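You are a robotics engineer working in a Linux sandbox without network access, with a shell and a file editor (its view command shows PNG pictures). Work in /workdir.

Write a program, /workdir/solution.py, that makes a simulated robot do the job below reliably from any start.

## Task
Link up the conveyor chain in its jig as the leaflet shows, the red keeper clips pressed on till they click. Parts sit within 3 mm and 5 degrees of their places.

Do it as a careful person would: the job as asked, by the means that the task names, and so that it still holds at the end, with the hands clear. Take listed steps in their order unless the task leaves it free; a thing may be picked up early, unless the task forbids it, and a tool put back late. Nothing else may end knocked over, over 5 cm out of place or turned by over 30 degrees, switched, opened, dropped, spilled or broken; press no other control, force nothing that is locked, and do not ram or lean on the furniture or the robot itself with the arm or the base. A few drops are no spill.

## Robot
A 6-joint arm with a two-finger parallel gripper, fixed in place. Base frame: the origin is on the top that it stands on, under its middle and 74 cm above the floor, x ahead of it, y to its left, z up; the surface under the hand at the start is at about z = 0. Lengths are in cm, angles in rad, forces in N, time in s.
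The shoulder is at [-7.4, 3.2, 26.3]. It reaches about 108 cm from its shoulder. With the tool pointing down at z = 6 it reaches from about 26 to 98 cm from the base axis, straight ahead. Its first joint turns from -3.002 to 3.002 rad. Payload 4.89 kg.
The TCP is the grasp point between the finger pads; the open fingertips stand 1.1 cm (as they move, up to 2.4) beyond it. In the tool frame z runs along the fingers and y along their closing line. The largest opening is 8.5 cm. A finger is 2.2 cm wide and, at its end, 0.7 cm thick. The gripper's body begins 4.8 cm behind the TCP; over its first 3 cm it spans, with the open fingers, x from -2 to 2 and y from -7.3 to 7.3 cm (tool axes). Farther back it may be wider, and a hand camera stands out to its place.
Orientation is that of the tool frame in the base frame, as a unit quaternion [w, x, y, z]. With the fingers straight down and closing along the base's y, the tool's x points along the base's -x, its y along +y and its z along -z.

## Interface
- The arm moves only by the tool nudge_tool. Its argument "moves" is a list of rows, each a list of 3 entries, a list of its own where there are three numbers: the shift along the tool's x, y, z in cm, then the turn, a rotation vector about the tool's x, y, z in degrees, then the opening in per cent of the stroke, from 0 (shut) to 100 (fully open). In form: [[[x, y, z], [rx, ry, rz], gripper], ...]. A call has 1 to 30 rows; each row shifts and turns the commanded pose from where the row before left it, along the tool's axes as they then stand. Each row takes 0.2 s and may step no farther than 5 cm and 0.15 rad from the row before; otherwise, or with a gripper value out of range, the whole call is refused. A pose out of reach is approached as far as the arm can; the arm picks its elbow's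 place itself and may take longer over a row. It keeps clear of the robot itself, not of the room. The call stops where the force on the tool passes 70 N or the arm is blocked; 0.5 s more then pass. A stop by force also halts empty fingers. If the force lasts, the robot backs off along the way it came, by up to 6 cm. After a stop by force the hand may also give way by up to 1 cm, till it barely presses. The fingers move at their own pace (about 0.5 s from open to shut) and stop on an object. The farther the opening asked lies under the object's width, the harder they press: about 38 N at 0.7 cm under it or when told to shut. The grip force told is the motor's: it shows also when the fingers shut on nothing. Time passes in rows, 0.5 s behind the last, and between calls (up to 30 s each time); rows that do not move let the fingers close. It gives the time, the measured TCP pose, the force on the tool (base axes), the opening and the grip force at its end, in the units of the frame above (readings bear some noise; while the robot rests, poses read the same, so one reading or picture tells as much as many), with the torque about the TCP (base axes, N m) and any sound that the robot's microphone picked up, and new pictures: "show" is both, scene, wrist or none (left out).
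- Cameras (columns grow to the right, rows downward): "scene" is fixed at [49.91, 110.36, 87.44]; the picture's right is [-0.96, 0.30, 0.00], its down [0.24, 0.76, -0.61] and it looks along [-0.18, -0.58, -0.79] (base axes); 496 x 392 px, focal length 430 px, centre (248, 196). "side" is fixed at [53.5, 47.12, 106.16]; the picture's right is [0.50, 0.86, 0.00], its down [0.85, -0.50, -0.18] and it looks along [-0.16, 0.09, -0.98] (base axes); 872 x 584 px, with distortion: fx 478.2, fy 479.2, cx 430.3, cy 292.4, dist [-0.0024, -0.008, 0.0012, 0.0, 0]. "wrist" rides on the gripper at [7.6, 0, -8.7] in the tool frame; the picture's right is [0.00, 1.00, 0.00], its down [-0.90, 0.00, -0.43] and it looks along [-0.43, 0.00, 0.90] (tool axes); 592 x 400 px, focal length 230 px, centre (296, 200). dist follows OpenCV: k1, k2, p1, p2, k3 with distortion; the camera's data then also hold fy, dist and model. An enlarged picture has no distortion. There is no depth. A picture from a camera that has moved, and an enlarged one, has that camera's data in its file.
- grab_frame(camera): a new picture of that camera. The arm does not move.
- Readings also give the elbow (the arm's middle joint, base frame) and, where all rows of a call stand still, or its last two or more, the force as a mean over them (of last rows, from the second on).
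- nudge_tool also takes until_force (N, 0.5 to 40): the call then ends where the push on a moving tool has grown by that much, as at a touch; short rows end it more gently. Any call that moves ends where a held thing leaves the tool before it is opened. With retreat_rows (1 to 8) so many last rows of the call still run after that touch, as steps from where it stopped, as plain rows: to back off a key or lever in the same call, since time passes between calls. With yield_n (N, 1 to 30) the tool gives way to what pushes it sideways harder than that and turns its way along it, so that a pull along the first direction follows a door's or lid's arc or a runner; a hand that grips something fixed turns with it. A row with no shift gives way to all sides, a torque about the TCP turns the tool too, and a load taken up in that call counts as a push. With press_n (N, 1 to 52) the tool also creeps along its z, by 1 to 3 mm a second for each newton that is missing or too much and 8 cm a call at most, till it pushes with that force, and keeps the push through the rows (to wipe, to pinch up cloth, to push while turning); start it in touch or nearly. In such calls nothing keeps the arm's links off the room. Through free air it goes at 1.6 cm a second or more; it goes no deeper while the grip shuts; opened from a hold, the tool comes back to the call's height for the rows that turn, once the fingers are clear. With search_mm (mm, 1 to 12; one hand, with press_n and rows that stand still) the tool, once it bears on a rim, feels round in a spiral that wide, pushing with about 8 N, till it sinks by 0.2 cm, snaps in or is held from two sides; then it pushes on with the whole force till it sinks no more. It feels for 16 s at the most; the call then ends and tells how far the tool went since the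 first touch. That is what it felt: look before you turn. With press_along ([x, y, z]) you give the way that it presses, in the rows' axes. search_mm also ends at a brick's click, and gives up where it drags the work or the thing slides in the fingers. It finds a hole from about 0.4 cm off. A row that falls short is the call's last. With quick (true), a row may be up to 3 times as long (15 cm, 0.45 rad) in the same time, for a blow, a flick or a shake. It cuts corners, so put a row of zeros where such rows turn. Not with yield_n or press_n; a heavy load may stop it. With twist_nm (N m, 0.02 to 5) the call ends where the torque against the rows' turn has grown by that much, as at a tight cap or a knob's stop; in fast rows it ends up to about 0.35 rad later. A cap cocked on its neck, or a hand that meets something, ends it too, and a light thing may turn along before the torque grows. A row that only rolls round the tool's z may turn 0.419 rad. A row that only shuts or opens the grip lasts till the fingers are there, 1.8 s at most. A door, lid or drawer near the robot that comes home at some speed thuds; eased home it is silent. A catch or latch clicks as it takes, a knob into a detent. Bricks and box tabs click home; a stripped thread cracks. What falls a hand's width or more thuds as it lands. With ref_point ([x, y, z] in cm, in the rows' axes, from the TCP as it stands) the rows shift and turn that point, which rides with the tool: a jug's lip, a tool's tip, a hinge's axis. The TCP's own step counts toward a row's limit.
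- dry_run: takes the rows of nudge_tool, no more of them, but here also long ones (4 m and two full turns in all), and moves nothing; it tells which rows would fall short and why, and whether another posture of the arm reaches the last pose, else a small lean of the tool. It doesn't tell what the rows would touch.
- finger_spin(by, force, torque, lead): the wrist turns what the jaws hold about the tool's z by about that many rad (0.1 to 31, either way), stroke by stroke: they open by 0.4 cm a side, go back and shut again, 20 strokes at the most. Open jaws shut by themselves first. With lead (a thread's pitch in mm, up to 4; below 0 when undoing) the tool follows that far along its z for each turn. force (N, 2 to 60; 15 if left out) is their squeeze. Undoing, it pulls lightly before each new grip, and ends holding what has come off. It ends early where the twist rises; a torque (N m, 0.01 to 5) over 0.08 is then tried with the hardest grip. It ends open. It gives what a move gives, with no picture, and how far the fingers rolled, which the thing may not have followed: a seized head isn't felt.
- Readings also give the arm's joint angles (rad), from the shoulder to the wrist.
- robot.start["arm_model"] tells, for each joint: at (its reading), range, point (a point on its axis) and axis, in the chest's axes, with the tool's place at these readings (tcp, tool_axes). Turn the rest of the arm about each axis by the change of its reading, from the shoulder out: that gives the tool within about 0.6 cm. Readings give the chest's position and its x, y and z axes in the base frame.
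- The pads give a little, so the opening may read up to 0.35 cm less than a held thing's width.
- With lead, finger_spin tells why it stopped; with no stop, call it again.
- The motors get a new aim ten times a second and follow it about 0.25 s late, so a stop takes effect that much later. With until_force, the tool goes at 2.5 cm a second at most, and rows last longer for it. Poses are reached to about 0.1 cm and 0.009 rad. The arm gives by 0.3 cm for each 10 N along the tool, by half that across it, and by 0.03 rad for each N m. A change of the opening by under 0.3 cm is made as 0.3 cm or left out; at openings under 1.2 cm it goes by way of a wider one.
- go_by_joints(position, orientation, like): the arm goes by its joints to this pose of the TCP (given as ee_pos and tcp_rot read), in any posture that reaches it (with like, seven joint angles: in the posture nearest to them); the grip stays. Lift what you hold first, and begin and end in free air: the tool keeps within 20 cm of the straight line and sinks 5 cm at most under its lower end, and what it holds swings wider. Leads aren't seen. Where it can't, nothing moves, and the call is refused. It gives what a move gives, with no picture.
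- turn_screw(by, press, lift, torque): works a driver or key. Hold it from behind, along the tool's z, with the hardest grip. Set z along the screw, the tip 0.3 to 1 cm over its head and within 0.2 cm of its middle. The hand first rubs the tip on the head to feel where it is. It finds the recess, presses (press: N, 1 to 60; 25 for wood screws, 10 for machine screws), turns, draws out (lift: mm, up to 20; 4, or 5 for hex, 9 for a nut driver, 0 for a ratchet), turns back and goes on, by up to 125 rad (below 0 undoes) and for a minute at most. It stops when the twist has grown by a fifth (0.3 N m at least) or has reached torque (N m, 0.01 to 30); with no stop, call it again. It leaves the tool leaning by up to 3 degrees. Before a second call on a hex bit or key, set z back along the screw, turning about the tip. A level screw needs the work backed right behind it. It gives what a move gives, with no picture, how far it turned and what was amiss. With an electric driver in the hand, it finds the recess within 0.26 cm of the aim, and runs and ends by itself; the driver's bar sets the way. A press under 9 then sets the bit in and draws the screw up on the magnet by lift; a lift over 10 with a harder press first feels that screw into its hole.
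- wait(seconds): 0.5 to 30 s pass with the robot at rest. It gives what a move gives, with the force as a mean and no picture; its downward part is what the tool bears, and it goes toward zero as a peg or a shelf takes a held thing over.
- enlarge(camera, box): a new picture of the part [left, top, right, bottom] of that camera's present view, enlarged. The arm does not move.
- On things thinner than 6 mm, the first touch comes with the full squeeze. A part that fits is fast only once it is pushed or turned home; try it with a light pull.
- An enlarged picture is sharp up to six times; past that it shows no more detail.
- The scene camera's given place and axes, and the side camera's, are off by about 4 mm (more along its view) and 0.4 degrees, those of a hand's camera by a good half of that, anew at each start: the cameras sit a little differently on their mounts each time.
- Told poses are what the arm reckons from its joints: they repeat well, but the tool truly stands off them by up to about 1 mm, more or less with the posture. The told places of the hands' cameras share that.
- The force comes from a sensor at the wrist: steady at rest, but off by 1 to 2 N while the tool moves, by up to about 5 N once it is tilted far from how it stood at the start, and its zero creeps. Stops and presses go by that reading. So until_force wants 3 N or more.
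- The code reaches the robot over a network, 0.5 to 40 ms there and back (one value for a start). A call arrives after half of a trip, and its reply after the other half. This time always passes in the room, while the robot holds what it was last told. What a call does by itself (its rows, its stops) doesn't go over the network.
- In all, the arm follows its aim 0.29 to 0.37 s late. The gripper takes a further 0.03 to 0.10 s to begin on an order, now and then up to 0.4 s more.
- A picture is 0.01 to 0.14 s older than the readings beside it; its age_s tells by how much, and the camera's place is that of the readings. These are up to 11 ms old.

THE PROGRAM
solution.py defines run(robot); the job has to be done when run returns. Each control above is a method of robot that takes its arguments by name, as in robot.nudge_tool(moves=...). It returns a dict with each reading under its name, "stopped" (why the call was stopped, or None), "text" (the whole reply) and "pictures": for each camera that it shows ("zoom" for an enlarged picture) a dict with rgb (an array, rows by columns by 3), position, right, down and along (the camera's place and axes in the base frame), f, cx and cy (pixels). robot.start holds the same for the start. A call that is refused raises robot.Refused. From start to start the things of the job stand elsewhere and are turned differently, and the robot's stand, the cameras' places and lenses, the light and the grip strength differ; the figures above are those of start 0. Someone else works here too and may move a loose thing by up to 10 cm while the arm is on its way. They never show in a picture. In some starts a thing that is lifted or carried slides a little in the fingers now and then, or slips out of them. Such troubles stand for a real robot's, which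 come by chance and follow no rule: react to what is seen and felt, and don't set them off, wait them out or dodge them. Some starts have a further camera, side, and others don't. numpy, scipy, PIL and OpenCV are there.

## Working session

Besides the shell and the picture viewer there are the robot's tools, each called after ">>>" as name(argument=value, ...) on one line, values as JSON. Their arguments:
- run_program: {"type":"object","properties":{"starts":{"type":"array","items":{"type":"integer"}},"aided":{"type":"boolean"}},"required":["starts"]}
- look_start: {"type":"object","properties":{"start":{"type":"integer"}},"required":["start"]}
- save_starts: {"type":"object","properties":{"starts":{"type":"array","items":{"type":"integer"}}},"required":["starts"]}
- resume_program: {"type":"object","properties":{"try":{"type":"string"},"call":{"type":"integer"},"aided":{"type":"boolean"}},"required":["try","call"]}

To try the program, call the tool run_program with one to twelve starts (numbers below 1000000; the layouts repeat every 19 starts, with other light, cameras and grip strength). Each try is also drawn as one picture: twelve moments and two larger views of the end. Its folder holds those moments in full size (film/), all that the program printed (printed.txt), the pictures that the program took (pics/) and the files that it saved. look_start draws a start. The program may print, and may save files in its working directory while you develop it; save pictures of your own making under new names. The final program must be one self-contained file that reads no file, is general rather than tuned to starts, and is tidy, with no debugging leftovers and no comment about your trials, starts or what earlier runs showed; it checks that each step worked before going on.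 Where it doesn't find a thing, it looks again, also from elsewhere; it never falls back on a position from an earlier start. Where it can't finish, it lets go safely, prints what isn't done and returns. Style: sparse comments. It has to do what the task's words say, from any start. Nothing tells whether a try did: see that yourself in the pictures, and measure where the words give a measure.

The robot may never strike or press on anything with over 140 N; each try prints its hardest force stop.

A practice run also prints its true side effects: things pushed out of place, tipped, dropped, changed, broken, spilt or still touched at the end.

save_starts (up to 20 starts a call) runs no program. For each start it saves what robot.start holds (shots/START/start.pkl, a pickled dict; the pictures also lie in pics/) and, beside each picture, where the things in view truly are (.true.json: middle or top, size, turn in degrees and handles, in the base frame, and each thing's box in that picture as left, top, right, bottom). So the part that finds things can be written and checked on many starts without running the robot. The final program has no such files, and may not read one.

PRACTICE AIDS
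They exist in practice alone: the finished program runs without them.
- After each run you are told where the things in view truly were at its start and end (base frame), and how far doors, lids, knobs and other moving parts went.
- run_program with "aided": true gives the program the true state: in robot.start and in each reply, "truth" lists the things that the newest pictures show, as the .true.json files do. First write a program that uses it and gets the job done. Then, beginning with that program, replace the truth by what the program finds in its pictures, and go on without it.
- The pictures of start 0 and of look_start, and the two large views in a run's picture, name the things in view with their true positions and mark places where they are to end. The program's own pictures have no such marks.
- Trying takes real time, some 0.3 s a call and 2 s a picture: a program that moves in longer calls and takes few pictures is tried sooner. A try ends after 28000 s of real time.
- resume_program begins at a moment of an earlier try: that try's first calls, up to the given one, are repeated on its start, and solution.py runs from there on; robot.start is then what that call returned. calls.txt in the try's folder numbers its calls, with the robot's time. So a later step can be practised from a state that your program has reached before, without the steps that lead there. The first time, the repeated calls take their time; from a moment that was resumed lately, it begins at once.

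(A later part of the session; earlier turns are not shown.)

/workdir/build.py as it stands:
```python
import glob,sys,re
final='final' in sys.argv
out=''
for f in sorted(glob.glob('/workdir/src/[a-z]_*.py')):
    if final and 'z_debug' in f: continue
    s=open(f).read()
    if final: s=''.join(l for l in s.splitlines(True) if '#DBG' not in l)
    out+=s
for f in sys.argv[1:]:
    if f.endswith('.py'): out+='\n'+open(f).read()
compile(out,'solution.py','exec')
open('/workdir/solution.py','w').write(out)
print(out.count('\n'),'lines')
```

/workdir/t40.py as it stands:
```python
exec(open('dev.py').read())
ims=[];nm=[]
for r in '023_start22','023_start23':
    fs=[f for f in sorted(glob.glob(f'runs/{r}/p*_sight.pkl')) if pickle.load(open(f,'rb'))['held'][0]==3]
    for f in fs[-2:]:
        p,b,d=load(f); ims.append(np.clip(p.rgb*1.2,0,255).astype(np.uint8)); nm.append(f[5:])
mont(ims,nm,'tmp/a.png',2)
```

```bash
cd /workdir && cat src/a_geom.py src/b_parts.py
```

```text
"""Links up the carrier chain in its jig, in the leaflet's order.

Lengths are in cm, angles in rad, forces in N. A pose is a 4 x 4 matrix.
The frames of the jig and of every part have x along the chain, y toward the
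carriers and z up, with the origin on the chain's line, on the underside.
"""
from collections import Counter, namedtuple
from copy import copy
from functools import lru_cache
from itertools import chain, islice, product

import cv2
import numpy as np
from scipy import ndimage, sparse
from scipy.spatial import ConvexHull
from scipy.spatial.transform import Rotation

PITCH = 5.08
HALF = PITCH / 2
STUD = (1.2, 2.7)
JIG_TOP = 1.2
POCKET_FLOOR = 0.8
UP = np.array([0.0, 0.0, 1.0])


# ---------------------------------------------------------------- poses

def pose(x=0.0, y=0.0, z=0.0, yaw=0.0):
    T = np.eye(4)
    T[:2, :2] = [[np.cos(yaw), -np.sin(yaw)], [np.sin(yaw), np.cos(yaw)]]
    T[:3, 3] = x, y, z
    return T


def turned(rotvec, shift=(0, 0, 0)):
    T = np.eye(4)
    T[:3, :3] = Rotation.from_rotvec(rotvec).as_matrix()
    T[:3, 3] = shift
    return T


def turning(a, b):
    """The shortest turn from one direction to another."""
    return turned(Rotation.align_vectors([b], [a])[0].as_rotvec())


def inv(T):
    return np.linalg.inv(T)


def apply(T, points):
    return np.asarray(points, float) @ T[:3, :3].T + T[:3, 3]


def rotvec_of(T):
    return Rotation.from_matrix(T[:3, :3]).as_rotvec()


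def yaw_of(T):
    return np.arctan2(T[1, 0] - T[0, 1], T[0, 0] + T[1, 1])


def tilt_of(T):
    return np.arccos(np.clip(T[2, 2], -1, 1))


def wrap(angle, period=2 * np.pi):
    return (angle + period / 2) % period - period / 2


def norm(v):
    return np.linalg.norm(v, axis=-1)


def raised(T, dz):
    return pose(z=dz) @ T


# ---------------------------------------------------------------- shapes

def hull_of(circles, n=48):
    a = (np.arange(n) + 0.5) * 2 * np.pi / n
    unit = np.stack([np.cos(a), np.sin(a)], 1) / np.cos(np.pi / n) ** 0.5
    points = np.vstack([unit * r + (x, y) for x, y, r in circles])
    return points[ConvexHull(points).vertices]


def box(x0, x1, y0, y1):
    return np.array([(x0, y0), (x1, y0), (x1, y1), (x0, y1)], float)


def prism(polygon, z0, z1):
    """A convex solid as the rows (normal, offset) of its faces."""
    polygon = np.asarray(polygon, float)
    polygon = polygon[::2] if len(polygon) > 30 else polygon
    side = ConvexHull(polygon).equations
    return np.vstack([np.insert(side, 2, 0.0, 1), [0, 0, 1, -z1], [0, 0, -1, z0]])


def hidden(points, eye, solids, skin=0.03):
    """Which points have a solid between them and the eye."""
    out = np.zeros(len(points), bool)
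    for faces in solids:
        height = faces[:, :3] @ points.T + faces[:, 3:] + skin
        above = (faces[:, :3] @ eye + faces[:, 3] + skin)[:, None]
        some = np.flatnonzero(~out & (height[above[:, 0] > 0] <= 0).all(0))
        height = height[:, some]
        t = height / (height - above + 1e-12)
        out[some] = np.where(height > 0, t, 0).max(0) < np.where(above > 0, t, 1).min(0)
    return out


def gaps(points, solids):
    """A lower bound on each point's distance from the solids."""
    out = np.full(points.shape[:-1], np.inf)
    for faces in solids:
        out = np.minimum(out, (points @ faces[:, :3].T + faces[:, 3]).max(-1))
    return out


def moved(solids, T):
    return [faces @ inv(T) for faces in solids]


class Shape:
    """The edges of a thing, and the solids that may hide them."""

    def __init__(self, step=0.12):
        self.step = step
        self.points, self.tangents, self.probes = np.zeros((3, 0, 3))
        self.solids, self.rounds, self.boxes = [], [], []
        self.corners = np.zeros((0, 3))

    def edge(self, path, closed=True, seen_at=None):
        path = np.asarray(path, float)
        if closed:
            path = np.vstack([path, path[:1]])
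        run = np.r_[0, np.cumsum(norm(np.diff(path, axis=0)))]
        n = max(2, int(round(run[-1] / self.step)))
        s = (np.arange(n) + 0.5) * run[-1] / n
        i = np.searchsorted(run, s) - 1
        tangents = (path[i + 1] - path[i]) / (run[i + 1] - run[i])[:, None]
        points = path[i] + tangents * (s - run[i])[:, None]
        probes = points.copy()
        if seen_at is not None:
            probes[:, 2] = seen_at
        self.points = np.vstack([self.points, points])
        self.tangents = np.vstack([self.tangents, tangents])
        self.probes = np.vstack([self.probes, probes])

    def loop(self, polygon, z, seen_at=None):
        self.edge(np.c_[polygon, np.full(len(polygon), z)], seen_at=seen_at)

    def solid(self, polygon, z0, z1):
        self.solids.append(prism(polygon, z0, z1))
        self.boxes.append([(*polygon.min(0), z0), (*polygon.max(0), z1)])
        for z in z0, z1:
            self.corners = np.vstack([self.corners, np.c_[polygon, np.full(len(polygon), z)]])

    def slab(self, polygon, z0, z1):
        self.solid(polygon, z0, z1)
        self.loop(polygon, z0)
        self.loop(polygon, z1)

    def hole(self, x, y, bore, mouth, height):
        for z, inward in (height, -0.12), (0.0, 0.12):
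            self.loop(hull_of([(x, y, mouth)]), z)
            self.loop(hull_of([(x, y, bore)]), z + inward, seen_at=z)

    def cylinder(self, x, y, r, z0, z1):
        self.solid(hull_of([(x, y, r)], 24), z0, z1)
        self.rounds.append((x, y, r, z0, z1))

    def pin(self, x, y, r, z0, z1, chamfer):
        self.cylinder(x, y, r, z0, z1 - chamfer)
        self.loop(hull_of([(x, y, r)]), z1 - chamfer)
        self.loop(hull_of([(x, y, r - chamfer)]), z1)

    def add(self, other, T):
        self.points = np.vstack([self.points, apply(T, other.points)])
        self.probes = np.vstack([self.probes, apply(T, other.probes)])
        self.tangents = np.vstack([self.tangents, other.tangents @ T[:3, :3].T])
        self.corners = np.vstack([self.corners, apply(T, other.corners)])
        self.solids += moved(other.solids, T)
        for x, y, r, z0, z1 in other.rounds:
            self.rounds.append((*apply(T, (x, y, 0))[:2], r, z0 + T[2, 3], z1 + T[2, 3]))

    @property
    def middle(self):
        return (self.corners.min(0) + self.corners.max(0)) / 2

    def view(self, eye, blockers=()):
        """Edge points and their tangents as seen from the eye, all in the shape's frame."""
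        points, tangents, probes = [self.points], [self.tangents], [self.probes]
        for x, y, r, z0, z1 in self.rounds:
            d = eye[:2] - (x, y)
            if norm(d) > 2 * r:
                zs = np.arange(z0 + self.step, z1 - self.step / 2, self.step)
                for side in -1, 1:
                    a = np.arctan2(d[1], d[0]) + side * np.arccos(r / norm(d))
                    line = np.c_[np.tile((x + r * np.cos(a), y + r * np.sin(a)), (len(zs), 1)), zs]
                    points.append(line)
                    probes.append(line)
                    tangents.append(np.tile(UP, (len(zs), 1)))
        points, tangents, probes = map(np.vstack, (points, tangents, probes))
        seen = ~hidden(probes, eye, list(self.solids) + list(blockers))
        return points[seen], tangents[seen]


def plate_outline(wide, r=1.145):
    ears = [(x * 1.6, 2.9, 0.695) for x in (-1, 1)] if wide else []
    return hull_of([(-HALF, 0, r), (HALF, 0, r)] + ears)


def pin_link(wide):
    shape = Shape()
    shape.slab(plate_outline(wide), 0, 0.4)
    for x in -1, 1:
        shape.pin(x * HALF, 0, 0.395, 0.4, 4.22, 0.12)
        if wide:
            shape.pin(x * STUD[0], STUD[1], 0.3, 0.4, 3.32, 0.12)
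    return shape


def side_plate(wide):
    shape = Shape()
    shape.slab(plate_outline(wide), 0, 0.4)
    for x in -1, 1:
        shape.hole(x * HALF, 0, 0.427, 0.49, 0.4)
        if wide:
            shape.hole(x * STUD[0], STUD[1], 0.335, 0.4, 0.4)
    return shape


def roller_link():
    shape = Shape()
    shape.slab(plate_outline(False), 0, 0.4)
    shape.slab(plate_outline(False), 2.0, 2.4)
    for x in -HALF, HALF:
        shape.hole(x, 0, 0.438, 0.516, 2.4)
        shape.cylinder(x, 0, 1.43, 0.46, 1.94)
        for z in 0.46, 1.94:
            shape.loop(hull_of([(x, 0, 1.43)]), z)
    return shape


def vee_carrier():
    shape = Shape()
    outline = np.array([(-2.4, 1.7), (2.4, 1.7), (2.4, 5.69), (2, 5.69), (0, 3.7),
                        (-2, 5.69), (-2.4, 5.69)])
    shape.loop(outline, 0)
    shape.loop(outline, 2.3)
    shape.solid(box(-2.4, 2.4, 1.7, 3.7), 0, 2.3)
    for x in -1, 1:
        shape.solid(np.array([(0, 3.6), (2.4, 3.6), (2.4, 5.69), (2, 5.69), (0, 3.7)]) * (x, 1), 0, 2.3)
        shape.hole(x * STUD[0], STUD[1], 0.326, 0.434, 2.3)
    for x, y in outline:
        shape.edge([(x, y, 0), (x, y, 2.3)], closed=False)
    return shape


def keeper_clip():
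    shape = Shape()
    shape.slab(plate_outline(False, 0.885), 0, 0.9)
    for x in -HALF, HALF:
        shape.hole(x, 0, 0.413, 0.515, 0.9)
    return shape


JIG_OUTLINE = box(-20.51, 20.51, -3.21, 6.84)
RACK_OUTLINE = box(-15, 15, 10.5, 17)
RACK_SLOTS = (-10.5, 0, 10.5)
RAIL_EDGE = 1.36


def jig_shape():
    shape = Shape(0.2)
    shape.solid(JIG_OUTLINE, 0, JIG_TOP)
    shape.loop(JIG_OUTLINE, JIG_TOP)
    for x, far in (-2 * PITCH, 3.667), (0, 1.217), (2 * PITCH, 3.667):
        shape.loop(box(x - 3.764, x + 3.764, -1.217, far), JIG_TOP)
    for x in -1, 1:
        shape.pin(x * 3.5 * PITCH, 0, 0.395, JIG_TOP, 2.6, 0.1)
        shape.loop(hull_of([(x * 19.2, 5.52, 0.45)]), 1.32)
    return shape


JIG = jig_shape()


def leaflet_shape():
    """The leaning board; the origin is the middle of its lower edge."""
    shape = Shape(0.5)
    face = turned([np.radians(60), 0, 0], (0, 0.1, 0.5))
    shape.edge(apply(face, np.c_[box(-21, 21, 0, 30), np.zeros(4)]))
    for x in -10.1, 0, 10.1:
        shape.edge(apply(face, [(x, 0.75, 0), (x, 27, 0)]), closed=False)
    for v in 13.9, 27:
        shape.edge(apply(face, [(-20.2, v, 0), (20.2, v, 0)]), closed=False)
    shape.corners = np.array([(x, y, z) for x in (-21, 21) for y, z in
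                              ((0, 0), (0, 0.5), (15.1, 26.6), (15.8, 26.6), (19.4, 0))])
    return shape


def hull_solid(points):
    return np.unique(np.round(ConvexHull(points).equations, 4), axis=0)


LEAFLET = leaflet_shape()
LEAFLET_SOLID = hull_solid(LEAFLET.corners)
STAND_SOLIDS = [prism(box(-12.5, 15.3, -21.3, 13.4), 6, 10.2), prism(hull_of([(6, 0, 9.5)], 12), 0, 6),
                prism(hull_of([(6, 0, 7.8)], 12), 10, 33), prism(hull_of([(-9, -16, 4.5)], 8), 10, 90)]
WALL = prism(box(-200, 200, 45, 90), -10, 200)


def rack_shape():
    shape = Shape(0.2)
    shape.slab(RACK_OUTLINE, 0, 0.3)
    for x in RACK_SLOTS:
        for side in -1, 1:
            shape.slab(box(x + side * 0.6, x + side * RAIL_EDGE, 10.75, 16.8), 0.3, 1.2)
    return shape


RACK = rack_shape()

# A grip: the hand's place and turn on the part, the width between the pads, the height of the
# fingertips over the underside, and its cost. Parts are only fitted in grips that cost under 1.
Grip = namedtuple("Grip", "x y yaw width height cost")
# face: y and z of a plain spot on top of the part.
# symmetric: the same after half a turn; reversible: the same upside down.
Kind = namedtuple("Kind", "name shape colour face symmetric reversible grips")
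ACROSS, LENGTHWISE = 0.0, np.pi / 2


def pin_grips():
    by_one_pin = [Grip(x, 0, a, 0.8, 0.9, 2.0) for x in (-HALF, HALF)
                  for a in np.radians(np.arange(0, 180, 15))]
    return [Grip(0, 0, LENGTHWISE, 5.87, 0.9, 0)] + by_one_pin


def shifted_grips(y, width, height, reach):
    return [Grip(x, y, ACROSS, width, height, 0.5 * abs(x)) for x in np.linspace(-reach, reach, 5)]


WIDE_LINK = Kind("wide pin link", pin_link(True), "steel", (0, 0.4), False, False, pin_grips())
NARROW_LINK = Kind("narrow pin link", pin_link(False), "steel", (0, 0.4), True, False, pin_grips())
ROLLER = Kind("roller link", roller_link(), "black", (0, 2.4), True, True,
              shifted_grips(0, 2.29, 0.2, 0.3) + [Grip(0, 0, LENGTHWISE, 7.94, 0.5, 3.0)]
              + [Grip(x, 0, a, 2.86, 0.3, 2.0) for x in (-HALF, HALF)
                 for a in np.radians([-45, -30, -15, 0, 15, 30, 45])])
CARRIER = Kind("vee carrier", vee_carrier(), "yellow", (2.7, 2.3), False, True,
               [Grip(0, y, LENGTHWISE, 4.8, 0.5, abs(y - 3.5)) for y in (3.5, 3.0, 4.2)]
               + [Grip(x, 3.7, ACROSS, 4.0, 0.5, 2.0) for x in (-1.8, 1.8)])
WIDE_PLATE = Kind("wide side plate", side_plate(True), "steel", (0, 0.4), False, True,
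                  shifted_grips(1.225, 4.74, 0.05, 0.5) + [Grip(0, 0, LENGTHWISE, 7.37, 0.05, 3.0)])
NARROW_PLATE = Kind("narrow side plate", side_plate(False), "steel", (0, 0.4), True, True,
                    shifted_grips(0, 2.29, 0.05, 1.0) + [Grip(0, 0, LENGTHWISE, 7.37, 0.05, 3.0)])
CLIP = Kind("keeper clip", keeper_clip(), "red", (0, 0.9), True, True,
            shifted_grips(0, 1.77, 0.2, 0.8) + [Grip(0, 0, LENGTHWISE, 6.85, 0.15, 3.0)]
            + [Grip(x, 0, ACROSS, 1.77, z, 1.5 + z) for x in (-2.4, -1.6, 0, 1.6, 2.4) for z in (0.2, 0.45)])
PLATES = [WIDE_PLATE, NARROW_PLATE]
KINDS = [WIDE_LINK, NARROW_LINK, ROLLER, CARRIER, *PLATES, CLIP]

# The leaflet's steps 2 to 6: part, place along the chain in pitches, height of its underside,
# and the height of the pins or the rim that it has to pass.
Step = namedtuple("Step", "kind pitches seat entry")
STEPS = (
    [Step(NARROW_LINK if n == 0 else WIDE_LINK, n, POCKET_FLOOR, JIG_TOP) for n in (0, -2, 2)]
    + [Step(ROLLER, n, 1.2, 5.02) for n in (-1, 1, -3, 3)]
    + [Step(CARRIER, n, 1.2, 4.12) for n in (-2, 2)]
    + [Step(NARROW_PLATE if n == 0 else WIDE_PLATE, n, 3.6, 5.02) for n in (0, -2, 2)]
    + [Step(CLIP, n, 4.0, 5.02) for n in (0, -2, 2)])


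class Part:
    """detail: how well it was seen. A stray lies neither flat on the top nor on its rails."""

    def __init__(self, kind, T, detail=0.0, stray=False):
        self.kind, self.T, self.detail, self.stray = kind, T, detail, stray
        self.centre = apply(T, kind.shape.middle)
        self.solids = moved(kind.shape.solids, T)
        self.foot = apply(T, kind.shape.corners)[:, 2].min()

    def passes(self, shifts, solids):
        """Whether the part, shifted so, stays as clear of the solids as it is now."""
        points = apply(self.T, self.kind.shape.points[::3])
        least = min(gaps(points, solids).min(), 0) - 0.1
        return all(gaps(points + shift, solids).min() > least for shift in shifts)
```

```bash
cd /workdir && cat src/c_pic.py src/d_find.py src/e_stray.py src/z_debug.py
```

```text
# ---------------------------------------------------------------- pictures

class Picture:
    def __init__(self, data, correction=None, blockers=()):
        self.rgb = np.asarray(data["rgb"], np.float32)
        self.told = np.eye(4)
        u, _, vt = np.linalg.svd(np.array([data["right"], data["down"], data["along"]], float).T)
        self.told[:3, :3] = u @ vt
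        self.told[:3, 3] = data["position"]
        self.T = self.told if correction is None else self.told @ correction
        self.f = np.array([data["f"], data.get("fy") or data["f"]], float)
        self.centre = np.array([data["cx"], data["cy"]], float) - 0.5
        self.dist = np.array(data["dist"], float) if data.get("dist") is not None else None
        self.size = np.array(self.rgb.shape[1::-1])
        self.blockers = list(blockers)
        self.fields = {}
        self.wanted = 1.0

    @property
    def eye(self):
        return self.T[:3, 3]

    def within(self, frame):
        """The same picture, placed in another frame."""
        other = copy(self)
        other.T, other.blockers = inv(frame) @ self.T, moved(self.blockers, inv(frame))
        return other

    def pixels(self, local):
        q = local[..., :2] / np.maximum(local[..., 2:], 1e-3)
        if self.dist is not None:
            r2 = np.minimum((q * q).sum(-1, keepdims=True), 2.0)
            q = q * (1 + self.dist[0] * r2 + self.dist[1] * r2 ** 2)
        return q * self.f + self.centre

    def project(self, points):
        return self.pixels(apply(inv(self.T), points))

    def inside(self, uv, margin=2):
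        return ((uv >= margin) & (uv <= self.size - 1 - margin)).all(-1)

    def scale(self, point):
        """Pixels to the cm at a point."""
        return self.f[0] / max(apply(inv(self.T), point)[2], 1.0)

    def behind(self, solids):
        """The same picture, with more things that hide what lies behind them."""
        other = copy(self)
        other.blockers = self.blockers + solids
        return other

    def tensor(self, sigma):
        """Colour gradient products (xx, xy, yy), in units of the grain."""
        sigma = round(float(np.clip(sigma, 0.7, 8)), 1)
        if sigma not in self.fields:
            smooth = cv2.GaussianBlur(np.log(self.rgb + 25), (0, 0), sigma)
            gx = cv2.Sobel(smooth, cv2.CV_32F, 1, 0, scale=0.125)
            gy = cv2.Sobel(smooth, cv2.CV_32F, 0, 1, scale=0.125)
            J = np.dstack([(gx * gx).sum(2), (gx * gy).sum(2), (gy * gy).sum(2)])
            grain = np.percentile((J[..., 0] + J[..., 2])[::3, ::3], 40)
            self.fields[sigma] = self.wanted * J / (grain + (0.008 / sigma) ** 2)
        return self.fields[sigma]

    def edges_of(self, shape, T):
        back = inv(T)
        points, tangents = shape.view(apply(back, self.eye), moved(self.blockers, back))
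        uv = self.project(apply(T, points))
        along = self.project(apply(T, points + 0.01 * tangents)) - uv
        normals = along[:, ::-1] * (1, -1) / (norm(along)[:, None] + 1e-12)
        keep = self.inside(uv) & (norm(along) > 0.003 * self.scale(T[:3, 3]))
        return points[keep], uv[keep], normals[keep]


def sample(image, uv):
    flat = np.asarray(uv, np.float32).reshape(-1, 2)
    flat = np.vstack([flat, np.zeros((-len(flat) % 512 or 512, 2), np.float32)])
    out = cv2.remap(image, flat.reshape(-1, 512, 2), None, cv2.INTER_LINEAR,
                    borderMode=cv2.BORDER_CONSTANT)
    n = np.size(uv) // 2
    return out.reshape((-1,) + image.shape[2:])[:n].reshape(np.shape(uv)[:-1] + image.shape[2:])


def crossings(picture, uv, normals, reach, sigma):
    """Edges that cross the normals: their offsets and how clear they are (0 to 1)."""
    steps = np.arange(-np.ceil(reach) - 1, np.ceil(reach) + 1.5, 0.5)
    J = sample(picture.tensor(sigma), uv[:, None] + steps[:, None] * normals[:, None])
    nx, ny = normals[:, :1], normals[:, 1:]
    power = J[..., 0] * nx * nx + 2 * J[..., 1] * nx * ny + J[..., 2] * ny * ny
    clear = np.clip(power / (J[..., 0] + J[..., 2] + 1e-6), 0, 1) ** 4 * power / (power + 6)
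    g = ndimage.gaussian_filter1d(np.sqrt(np.maximum(power, 0)), 1.0, axis=1)
    a, b, c = g[:, :-2], g[:, 1:-1], g[:, 2:]
    peak = (b > a) & (b >= c)
    offset = steps[1:-1] + 0.25 * np.where(peak, (a - c) / np.minimum(a - 2 * b + c, -1e-9), 0)
    return offset, clear[:, 1:-1] * peak


def match(offset, clear, width):
    """For each normal the likeliest offset of its edge, and a weight."""
    w = clear * np.exp(-0.5 * (offset / width) ** 2)
    total = w.sum(1)
    return (w * offset).sum(1) / (total + 1e-9), total / (total + 0.2)


def stepped(T, step):
    """T shifted by step[:3] and turned about its origin by step[3:], in base axes."""
    out = turned(step[3:]) @ T
    out[:3, 3] = T[:3, 3] + step[:3]
    return out


def support(picture, shape, T):
    """The share of the shape's visible edges that the picture shows, and their length."""
    _, uv, normals = picture.edges_of(shape, T)
    if len(uv) < 8:
        return 0.0, 0.0
    width = max(0.8, 0.025 * picture.scale(T[:3, 3]))
    offset, clear = crossings(picture, uv, normals, 2.5 * width, fine_sigma(picture, T))
    share = (clear * np.exp(-0.5 * (offset / width) ** 2)).max(1).mean()
    return float(share), len(uv) * shape.step


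def fine_sigma(picture, T):
    return np.clip(0.025 * picture.scale(T[:3, 3]), 0.8, 1.5)


def refine(pictures, shape, T, freedom, slack=0.2, camera_freedom=(0,) * 6):
    """Fits the pose to the edges. freedom: how far each of its six values may stray.

    With camera_freedom, the camera's place on its mount is fitted too, in the pictures themselves.
    """
    freedom = np.r_[freedom, camera_freedom].astype(float)
    free = np.flatnonzero(freedom)
    strayed = np.zeros(12)
    for reach in np.r_[np.geomspace(slack, 0.02, 9), 0.02, 0.02]:
        H = np.diag(1 / freedom[free] ** 2)
        g = -H @ strayed[free]
        for picture in pictures:
            points, uv, normals = picture.edges_of(shape, T)
            if len(uv) < 8:
                continue
            width = max(0.7, reach * picture.scale(apply(T, points.mean(0))))
            offset, weight = match(
                *crossings(picture, uv, normals, 2.5 * width, fine_sigma(picture, T)), width)
            nudged = [inv(picture.T @ turned(d[9:], d[6:9])) @ stepped(T, d[:6])
                      for d in 1e-3 * np.eye(12)[free]]
            A = np.stack([((picture.pixels(apply(N, points)) - uv) * normals).sum(1) for N in nudged], 1) * 1e3
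            weight = weight / (3 * width) ** 2
            H += A.T @ (A * weight[:, None])
            g += A.T @ (weight * offset)
        step = np.zeros(12)
        step[free] = np.linalg.solve(H, g)
        strayed += step
        T = stepped(T, step[:6])
        for picture in pictures:
            picture.T = picture.T @ turned(step[9:], step[6:9])
    return T


def direction_field(picture, sigma):
    J = picture.tensor(max(0.8, 0.6 * sigma))
    total = J[..., 0] + J[..., 2] + 8
    field = np.dstack([(J[..., 0] - J[..., 2]) / total, 2 * J[..., 1] / total])
    return cv2.GaussianBlur(field, (0, 0), max(0.5, 0.5 * sigma))


def scan(picture, shape, poses, shifts, spacing):
    """Edge agreement for each pose (rows) under each shift (columns)."""
    field = direction_field(picture, 0.5 * spacing * picture.scale(poses[0][:3, 3]))
    scores = np.zeros((len(poses), len(shifts)))
    local_shifts = (shifts @ picture.T[:3, :3]).astype(np.float32)
    for i, T in enumerate(poses):
        points, _, normals = picture.edges_of(shape, T)
        if len(points) < 8:
            continue
        some = slice(None, None, max(1, len(points) // 110))
        local = apply(inv(picture.T) @ T, points[some]).astype(np.float32)
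        nx, ny = normals[some].T
        got = sample(field, picture.pixels(local + local_shifts[:, None]))
        scores[i] = (got[..., 0] @ (nx * nx - ny * ny) + got[..., 1] @ (2 * nx * ny)) / len(nx)
    return scores


def disc(radius, spacing):
    line = np.arange(-round(radius / spacing), round(radius / spacing) + 1) * spacing
    grid = np.stack(np.meshgrid(line, line, [0.0]), -1).reshape(-1, 3)
    return grid[norm(grid) <= radius + spacing / 2]


def locate(picture, shape, T, radius, swing, freedom, spacing=0.16, tries=3):
    """The best fit within a radius and a yaw swing of T, and its support."""
    yaws = np.linspace(-swing, swing, 2 * int(np.ceil(swing * 3 / spacing / 1.3)) + 1)
    pivot = pose(*apply(T, shape.middle))
    poses = [pivot @ pose(yaw=a) @ inv(pivot) @ T for a in yaws]
    shifts = disc(radius, spacing)
    scores = scan(picture, shape, poses, shifts, spacing)
    best = (T, 0.0)
    for _ in range(tries):
        i, j = np.unravel_index(scores.argmax(), scores.shape)
        if scores[i, j] <= 0:
            break
        fit = refine([picture], shape, pose(*shifts[j]) @ poses[i], freedom, 0.6 * spacing)
        best = max(best, (fit, support(picture, shape, fit)[0]), key=lambda b: b[1])
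        near = np.outer(abs(yaws - yaws[i]) < spacing, norm(shifts - shifts[j]) < 1.5 * spacing)
        scores[near] = 0
    return best


# ---------------------------------------------------------------- finding things

def chroma(rgb):
    """Log ratios red/green and blue/green, and log brightness."""
    log = np.log(np.asarray(rgb, np.float32) + 6)
    return np.stack([log[..., 0] - log[..., 1], log[..., 2] - log[..., 1], log.mean(-1)], -1)


def plan_view(picture, frame, xs, ys, z):
    """The picture laid on a level plane, and where it covers that plane."""
    grid = np.stack(np.meshgrid(xs, ys, [z]), -1)[:, :, 0]
    uv = picture.project(apply(frame, grid))
    return sample(picture.rgb, uv), picture.inside(uv)


def guess_jig(pictures):
    """Rough poses of the jig, best first: a grey bar on the brown top, beside the blue rack."""
    cell = 0.7
    xs, ys = np.arange(-70, 125, cell), np.arange(-125, 125, cell)
    maps = np.zeros((len(ys), len(xs), 3), np.float32)
    for picture in pictures:
        rgb, seen = plan_view(picture, np.eye(4), xs, ys, 1.0)
        red, blue, _ = np.moveaxis(chroma(rgb), -1, 0)
        warm = red - blue
        maps += np.dstack([abs(warm) < 0.25, (warm < -0.5) & (blue > 0.15), warm > 0.3]) * seen[..., None]
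    u = np.stack(np.meshgrid(*[np.arange(-45, 46) * cell] * 2), -1)
    found = []
    for yaw in np.radians(np.arange(0, 360, 5)):
        x, y = np.moveaxis(u @ pose(yaw=yaw)[:2, :2], -1, 0)
        jig = (abs(x) < 20) & (abs(y - 1.8) < 4.6)
        rack = (abs(x) < 15) & (abs(y - 13.75) < 3.2)
        around = (abs(x) < 24) & (y > -7) & (y < 10) & ~((abs(x) < 21) & (abs(y - 1.8) < 5.4))
        grey, blue, brown = (np.maximum(cv2.filter2D(maps[..., i], -1, m / m.sum()), 0)
                             for i, m in enumerate((jig, rack, around)))
        score = grey * brown * np.sqrt(blue)
        row, column = np.unravel_index(score.argmax(), score.shape)
        found.append((score[row, column], pose(xs[column], ys[row], 0, yaw)))
    found.sort(key=lambda f: -f[0])
    guesses = []
    for score, T in found:
        if score > 0.04 and all(norm(T[:2, 3] - G[:2, 3]) > 8 or abs(wrap(yaw_of(T) - yaw_of(G))) > 0.5
                                for G in guesses):
            guesses.append(T)
    return guesses[:3]


def best_fit(pictures, shape, T, radius, swing, spacing):
    """The level pose near T from the picture that shows most of the shape."""
    fits = [locate(p, shape, T, radius, swing, [2, 2, 0, 0, 0, 0.1], spacing)[0] for p in pictures]
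    return max(zip(pictures, fits), key=lambda f: evidence(f[0], shape, f[1]))[1]


def evidence(picture, shape, T):
    share, length = support(picture, shape, T)
    return (share - 0.3) * length


def colours(rgb):
    """Which cells have which colour, judged against the brown of the top."""
    logs = chroma(rgb)
    red, blue, light = np.moveaxis(logs, -1, 0)
    top = (red - blue > 0.2) & (red > 0.02) & (red < 0.4) & (blue > -0.6) & (light > 3.8)
    logs = logs - (np.median(logs[top], 0) if top.mean() > 0.02 else (0.15, -0.24, 4.5))
    red, blue, shade = np.moveaxis(logs, -1, 0)
    grey = (red - blue < -0.22) & (red - blue > -0.62) & (light > 2)
    return {"red": (red > 0.22) & (blue > -0.2), "yellow": (blue < -0.27) & (red < 0.2),
            "grey": grey, "steel": grey & (shade > -0.3), "black": grey & (shade < 0.05),
            "brown": (abs(red) < 0.1) & (abs(blue) < 0.12)}


def coloured(picture, colour):
    if "colours" not in picture.fields:
        picture.fields["colours"] = colours(cv2.GaussianBlur(picture.rgb, (0, 0), 1))
    return picture.fields["colours"][colour]


def wrong_colour(picture, part):
    """Whether the part's top is in plain view, and not of its colour."""
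    points = apply(part.T, [(x, *part.kind.face) for x in (-0.7, 0, 0.7)])
    uv = picture.project(points)
    if not picture.inside(uv).all() or hidden(points, picture.eye, picture.blockers, -0.3).any():
        return False
    column, row = uv.round().astype(int).T
    return not coloured(picture, part.kind.colour)[row, column].any()


def patches(picture, frame, covers, reach):
    """Patches of a part's colour on the top, as (colour, points). covers: what is known to be there."""
    cell = 0.25
    x, y, _ = apply(inv(frame), picture.eye)
    xs, ys = np.arange(x - reach, x + reach, cell), np.arange(y - reach, y + reach, cell)
    rgb, seen = plan_view(picture, frame, xs, ys, 0.8)
    masks = colours(cv2.GaussianBlur(rgb, (0, 0), 0.6))
    found = []
    for colour in "red", "yellow", "grey":
        rows, columns = np.nonzero(masks[colour] & seen)
        points = apply(frame, np.c_[xs[columns], ys[rows], np.full(len(rows), 0.8)])
        mask = np.zeros(seen.shape, np.uint8)
        mask[rows, columns] = ~hidden(points, picture.eye, picture.blockers + covers[colour], -0.2)
        mask = cv2.morphologyEx(mask, cv2.MORPH_CLOSE, np.ones((2, 2)))
        labels, count = ndimage.label(cv2.morphologyEx(mask, cv2.MORPH_OPEN, np.ones((3, 3))))
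        for label in np.flatnonzero(np.bincount(labels.ravel())[1:] * cell ** 2 > 3.5) + 1:
            patch = labels == label
            around = cv2.dilate(patch.astype(np.uint8), np.ones((11, 11))).astype(bool) & ~patch
            rows, columns = np.nonzero(patch)
            if (len(rows) * cell ** 2 < 110 and np.hypot(np.ptp(rows), np.ptp(columns)) * cell < 26
                    and (colour != "grey" or masks["brown"][around].mean() > 0.2)):
                found.append((colour, apply(frame, np.c_[xs[columns], ys[rows], np.full(len(rows), 0.8)])))
    return found


def identify(picture, kinds, plane, radius):
    """The part that fits best on a plane around its origin, or None, and the evidence for it."""
    best, most = None, 0.0
    scale = picture.scale(plane[:3, 3])
    on_plane = picture.within(plane)
    for kind in kinds:
        T, share = locate(on_plane, kind.shape, pose(*-kind.shape.middle[:2]), radius,
                          np.pi / 2 if kind.symmetric else np.pi, [1, 1, 0, 0, 0, 0.3],
                          np.clip(1.5 / scale, 0.2, 0.35), tries=2)
        # From straight above, a pin looks like a hole.
        weight = evidence(on_plane, kind.shape, T) * (0.68 if kind in PLATES and plane[2, 3] < 0.6 else 1)
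        part = Part(kind, plane @ T, scale * share_in_view(on_plane, kind.shape, T) ** 3)
        if weight > most and not wrong_colour(picture, part):
            best, most = part if share > 0.39 and weight > 4.5 else None, weight
    return best, most


def share_in_view(picture, shape, T):
    points = apply(T, shape.points[::5])
    return (picture.inside(picture.project(points)) & ~hidden(points, picture.eye, picture.blockers)).mean()


def locate_held(picture, shape, G):
    """The part's pose between the pads and its support, from a picture placed in the hand's frame."""
    tips = np.array([0, 0, G[2, 3] + 1])
    poses = [raised(pose(*tips) @ turned([0, a, 0]) @ pose(*-tips) @ G, dz)
             for a in np.arange(-0.36, 0.37, 0.06) for dz in np.arange(-1.2, 0.5, 0.2)]
    shifts = np.outer(np.arange(-1.2, 1.25, 0.1), (1, 0, 0))
    scores = scan(picture, shape, poses, shifts, 0.16)
    best = refine([picture], shape, G, [0.5, 0.1, 0.2, 0.01, 0.05, 0.04], 0.2)
    most = support(picture, shape, best)[0] + 0.03
    for i in np.argsort(-scores.max(1))[:3]:
        slid = refine([picture], shape, pose(*shifts[scores[i].argmax()]) @ poses[i],
                      [0.5, 0.1, 0.5, 0.01, 0.1, 0.04], 0.12)
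        share = support(picture, shape, slid)[0]
        if share > most:
            best, most = slid, share
    return best, support(picture, shape, best)[0]


# ---------------------------------------------------------------- parts that have fallen

def equals(kind, T):
    """The poses in which a part looks the same."""
    pivot = pose(0, 0, kind.shape.middle[2])
    turns = [[0, 0, 0]] + [[0, np.pi, 0]] * kind.reversible + [[0, 0, np.pi]] * kind.symmetric
    turns += [[np.pi, 0, 0]] * (kind.reversible and kind.symmetric)
    return [T @ pivot @ turned(turn) @ inv(pivot) for turn in turns]


def apart(kind, A, B):
    """How far the part's points lie apart in two poses."""
    points = kind.shape.middle + np.diag([3.0, 2.0, 2.0])
    return min(norm(apply(A, points) - apply(T, points)).max() for T in equals(kind, B))


def distinct(kind, scored, spacing, count):
    """The best of the (score, pose) that differ by the spacing."""
    poses = []
    for _, T in sorted(scored, key=lambda s: -s[0]):
        if len(poses) < count and all(apart(kind, T, other) > spacing for other in poses):
            poses.append(T)
    return poses


def unexplained(picture, things, colour, place):
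    """The picture with only those edges that lie by the colour and belong to none of the (shape, pose)."""
    scale = picture.scale(place)
    picture = picture.behind([s for shape, T in things for s in moved(shape.solids, T)])
    known = np.zeros(picture.rgb.shape[:2] + (2,), np.float32)
    for shape, T in things:
        _, uv, normals = picture.edges_of(shape, T)
        column, row = uv.round().astype(int).T
        known[row, column] = normals
    distance, nearest = ndimage.distance_transform_edt(~known.any(2), return_indices=True)
    nx, ny = np.moveaxis(known[tuple(nearest)], -1, 0)
    xx, xy, yy = np.moveaxis(picture.tensor(1.2), -1, 0)
    explained = (distance < 0.2 * scale) & (xx * nx * nx + 2 * xy * nx * ny + yy * ny * ny > 0.8 * (xx + yy))
    patch = ndimage.binary_opening(coloured(picture, colour if colour in ("red", "yellow") else "grey"))
    near = ndimage.distance_transform_edt(~patch) < 0.25 * scale
    picture.fields = {}
    picture.wanted = (near & ~explained).astype(np.float32)[..., None]
    return picture


@lru_cache(2)
def silhouettes(shape, cell, reach, count=260, spins=48):
    """For all attitudes of the shape before a camera: the poses, and the edge directions cell by cell."""
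    z = 1 - (2 * np.arange(count) + 1) / count
    around = np.exp(2.39996j * np.arange(count)) * np.sqrt(1 - z * z)
    spin = np.exp(2j * np.pi * np.arange(spins) / spins)[:, None]
    poses, templates = [], []
    for toward in np.c_[around.real, around.imag, z]:
        R = turning(toward, -UP) @ pose(*-shape.middle)
        points, tangents = shape.view(shape.middle + 23 * toward)
        points, tangents = apply(R, points), tangents @ R[:3, :3].T @ (1, 1j, 0)
        keep = abs(tangents) > 0.3
        places = spin * (points @ (1, 1j, 0) / (1 + points[:, 2] / 23))[keep] / cell
        rows, columns = np.clip(np.round([places.imag, places.real]).astype(int) + reach, 0, 2 * reach)
        template = np.zeros((spins, 2 * reach + 1, 2 * reach + 1), np.complex64)
        template[np.arange(spins)[:, None], rows, columns] = -(spin * np.exp(1j * np.angle(tangents[keep]))) ** 2
        templates.append(sparse.csr_matrix(template.view(np.float32).reshape(spins, -1)))
        poses += [pose(yaw=a) @ R for a in np.angle(spin[:, 0])]
    return np.array(poses), sparse.vstack(templates).tocsr()


def attitudes(picture, kind, place):
    """Scored poses within 4 cm of the place that one picture favours; their distance stays open."""
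    cell, reach, stray = 0.25, 18, 17
    frame = turning(picture.T[:3, 2], place - picture.eye) @ picture.T
    frame[:3, 3] = place
    line = np.arange(-reach - stray, reach + stray + 1) * cell
    grid = apply(frame, np.stack(np.meshgrid(line, line, [0.0]), -1)[:, :, 0])
    field = sample(direction_field(picture, 0.6 * cell * picture.scale(place)), picture.project(grid))
    if norm(field).sum() < 30:
        return []
    windows = np.lib.stride_tricks.sliding_window_view(field, (2 * stray + 1,) * 2, (0, 1))
    poses, templates = silhouettes(kind.shape, cell, reach)
    x, _, z = -poses[:, 2, :3].T
    some = ((z > -0.1) | (not kind.reversible)) & ((x > -0.1) | (not kind.symmetric))
    poses, templates = poses[some], templates[some]
    scores = templates @ windows.reshape(-1, (2 * stray + 1) ** 2)
    rows, columns = np.array(np.divmod(scores.argmax(1), 2 * stray + 1)) - stray
    scores = scores.max(1) - 0.1 * np.ravel(templates.power(2).sum(1))
    return [(scores[i], frame @ pose(columns[i] * cell, rows[i] * cell) @ poses[i])
            for i in np.argsort(-scores)[:60]]


def joint_support(pictures, shape, T):
    """The share of the shape's visible edges that the pictures show, and their length in all."""
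    shares, lengths = np.array([support(picture, shape, T) for picture in pictures]).T
    return shares @ lengths / max(lengths.sum(), 1), lengths.sum()


def find_stray(pictures, kind, place, solids):
    """The evidence for a part of the kind around the place, lying anyhow among the solids, and its pose."""
    shape, rough = kind.shape, []
    for picture in pictures:
        scored = [s for shift in disc(9.5, 6.5) for s in attitudes(picture, kind, place + shift)]
        for T in distinct(kind, scored, 1.0, 20):
            ray = apply(T, shape.middle) - picture.eye
            shifts = np.outer(np.arange(-5, 3.5, 0.2), ray / norm(ray))
            scores = sum(scan(p, shape, [T], shifts, 0.3)[0] * support(p, shape, T)[1] for p in pictures)
            scores *= gaps(apply(T, shape.points[::6]) + shifts[:, None], solids).min(1) > -0.7
            rough.append((scores.max(), pose(*shifts[scores.argmax()]) @ T))
    best = (0.0, None)
    for T in distinct(kind, rough, 0.7, 12):
        for slack in 0.3, 0.12:
            T = refine(pictures, shape, T, [1, 1, 1, 0.3, 0.3, 0.3], slack)
        share, length = joint_support(pictures, shape, T)
        if share > 0.33 and -0.45 < gaps(apply(T, shape.points[::3]), solids).min() < 0.8:
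            best = max(best, ((share - 0.2) * length / len(pictures), min(equals(kind, T), key=tilt_of)),
                       key=lambda b: b[0])
    return best


import pickle as _pickle, time as _time
np.set_printoptions(precision=3, suppress=True, linewidth=200)
_n = [0, 0]
_t0 = _time.time()
_log = open("log.txt", "w")


def dbg(*a):
    print(f"[{_n[1]:3d}|{_time.time() - _t0:4.0f}]", *[round(float(x), 3) if isinstance(x, (float, np.floating)) else x for x in a], flush=True, file=_log)


def dbg_call(arm, part, options):
    _n[1] += 1
    now = arm.now
    sound = {k: v for k, v in now.items() if "sound" in k or "heard" in k}
    if now["stopped"] or any(sound.values()) or options:
        dbg("   call", len(part), options, "t", now["time"], "hand", arm.hand[:3, 3], "F", np.array(now["wrist_force"]), "w", now["width"], (now["stopped"] or "")[:(200 if "70 N" in (now["stopped"] or "") else 60)], sound)


def dbg_picture(job, picture, name, **more):
    _n[0] += 1
    b = job.bench
    data = dict(rgb=picture.rgb.astype(np.uint8), told=picture.told, T=picture.T, f=picture.f, centre=picture.centre,
                blockers=picture.blockers, hand=job.arm.hand, width=job.arm.width, jig=b.jig, leaflet=b.leaflet,
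                loose=[(KINDS.index(p.kind), p.T) for p in b.loose], fitted=[(KINDS.index(p.kind), p.T) for p in b.fitted],
                held=job.held and (KINDS.index(job.held.kind), job.held.T), **more)
    _pickle.dump(data, open(f"p{_n[0]:03d}_{name}.pkl", "wb"))
    dbg("   picture", _n[0], name)
```

```bash
cd /workdir && python build.py exp5.py && python t40.py && cat ev.sh show.sh
```

```text
1935 lines
#!/bin/bash
for d in "$@"; do echo "## $d"; grep -E "INJECT|TROUBLE|SLID|RETRY|NOT WHERE|NOTHING|STRAY|  search \[\(|forgot|UNSEATED|PRESS|DRAG|CRASH|Error" $d/log.txt | sed 's/np.float64//g; s/stopped in row.*left the tool.*one hand/SLIP/; s/  */ /g; s/^\[ *\([0-9]*\)| *[0-9]*\]/\1/; s/open .*lean/lean/' | cut -c1-${W:-150}; done
#!/bin/bash
grep -v "picture\|^stopped in" $1/log.txt | sed 's/stopped in row \([0-9]*\): the force.*aske\?/STOP\1/; s/np.float64//g; s/\[\[1.0.*//; s/1.5707963267948966/90/; s/ {}$//' | cut -c1-${2:-190}
```

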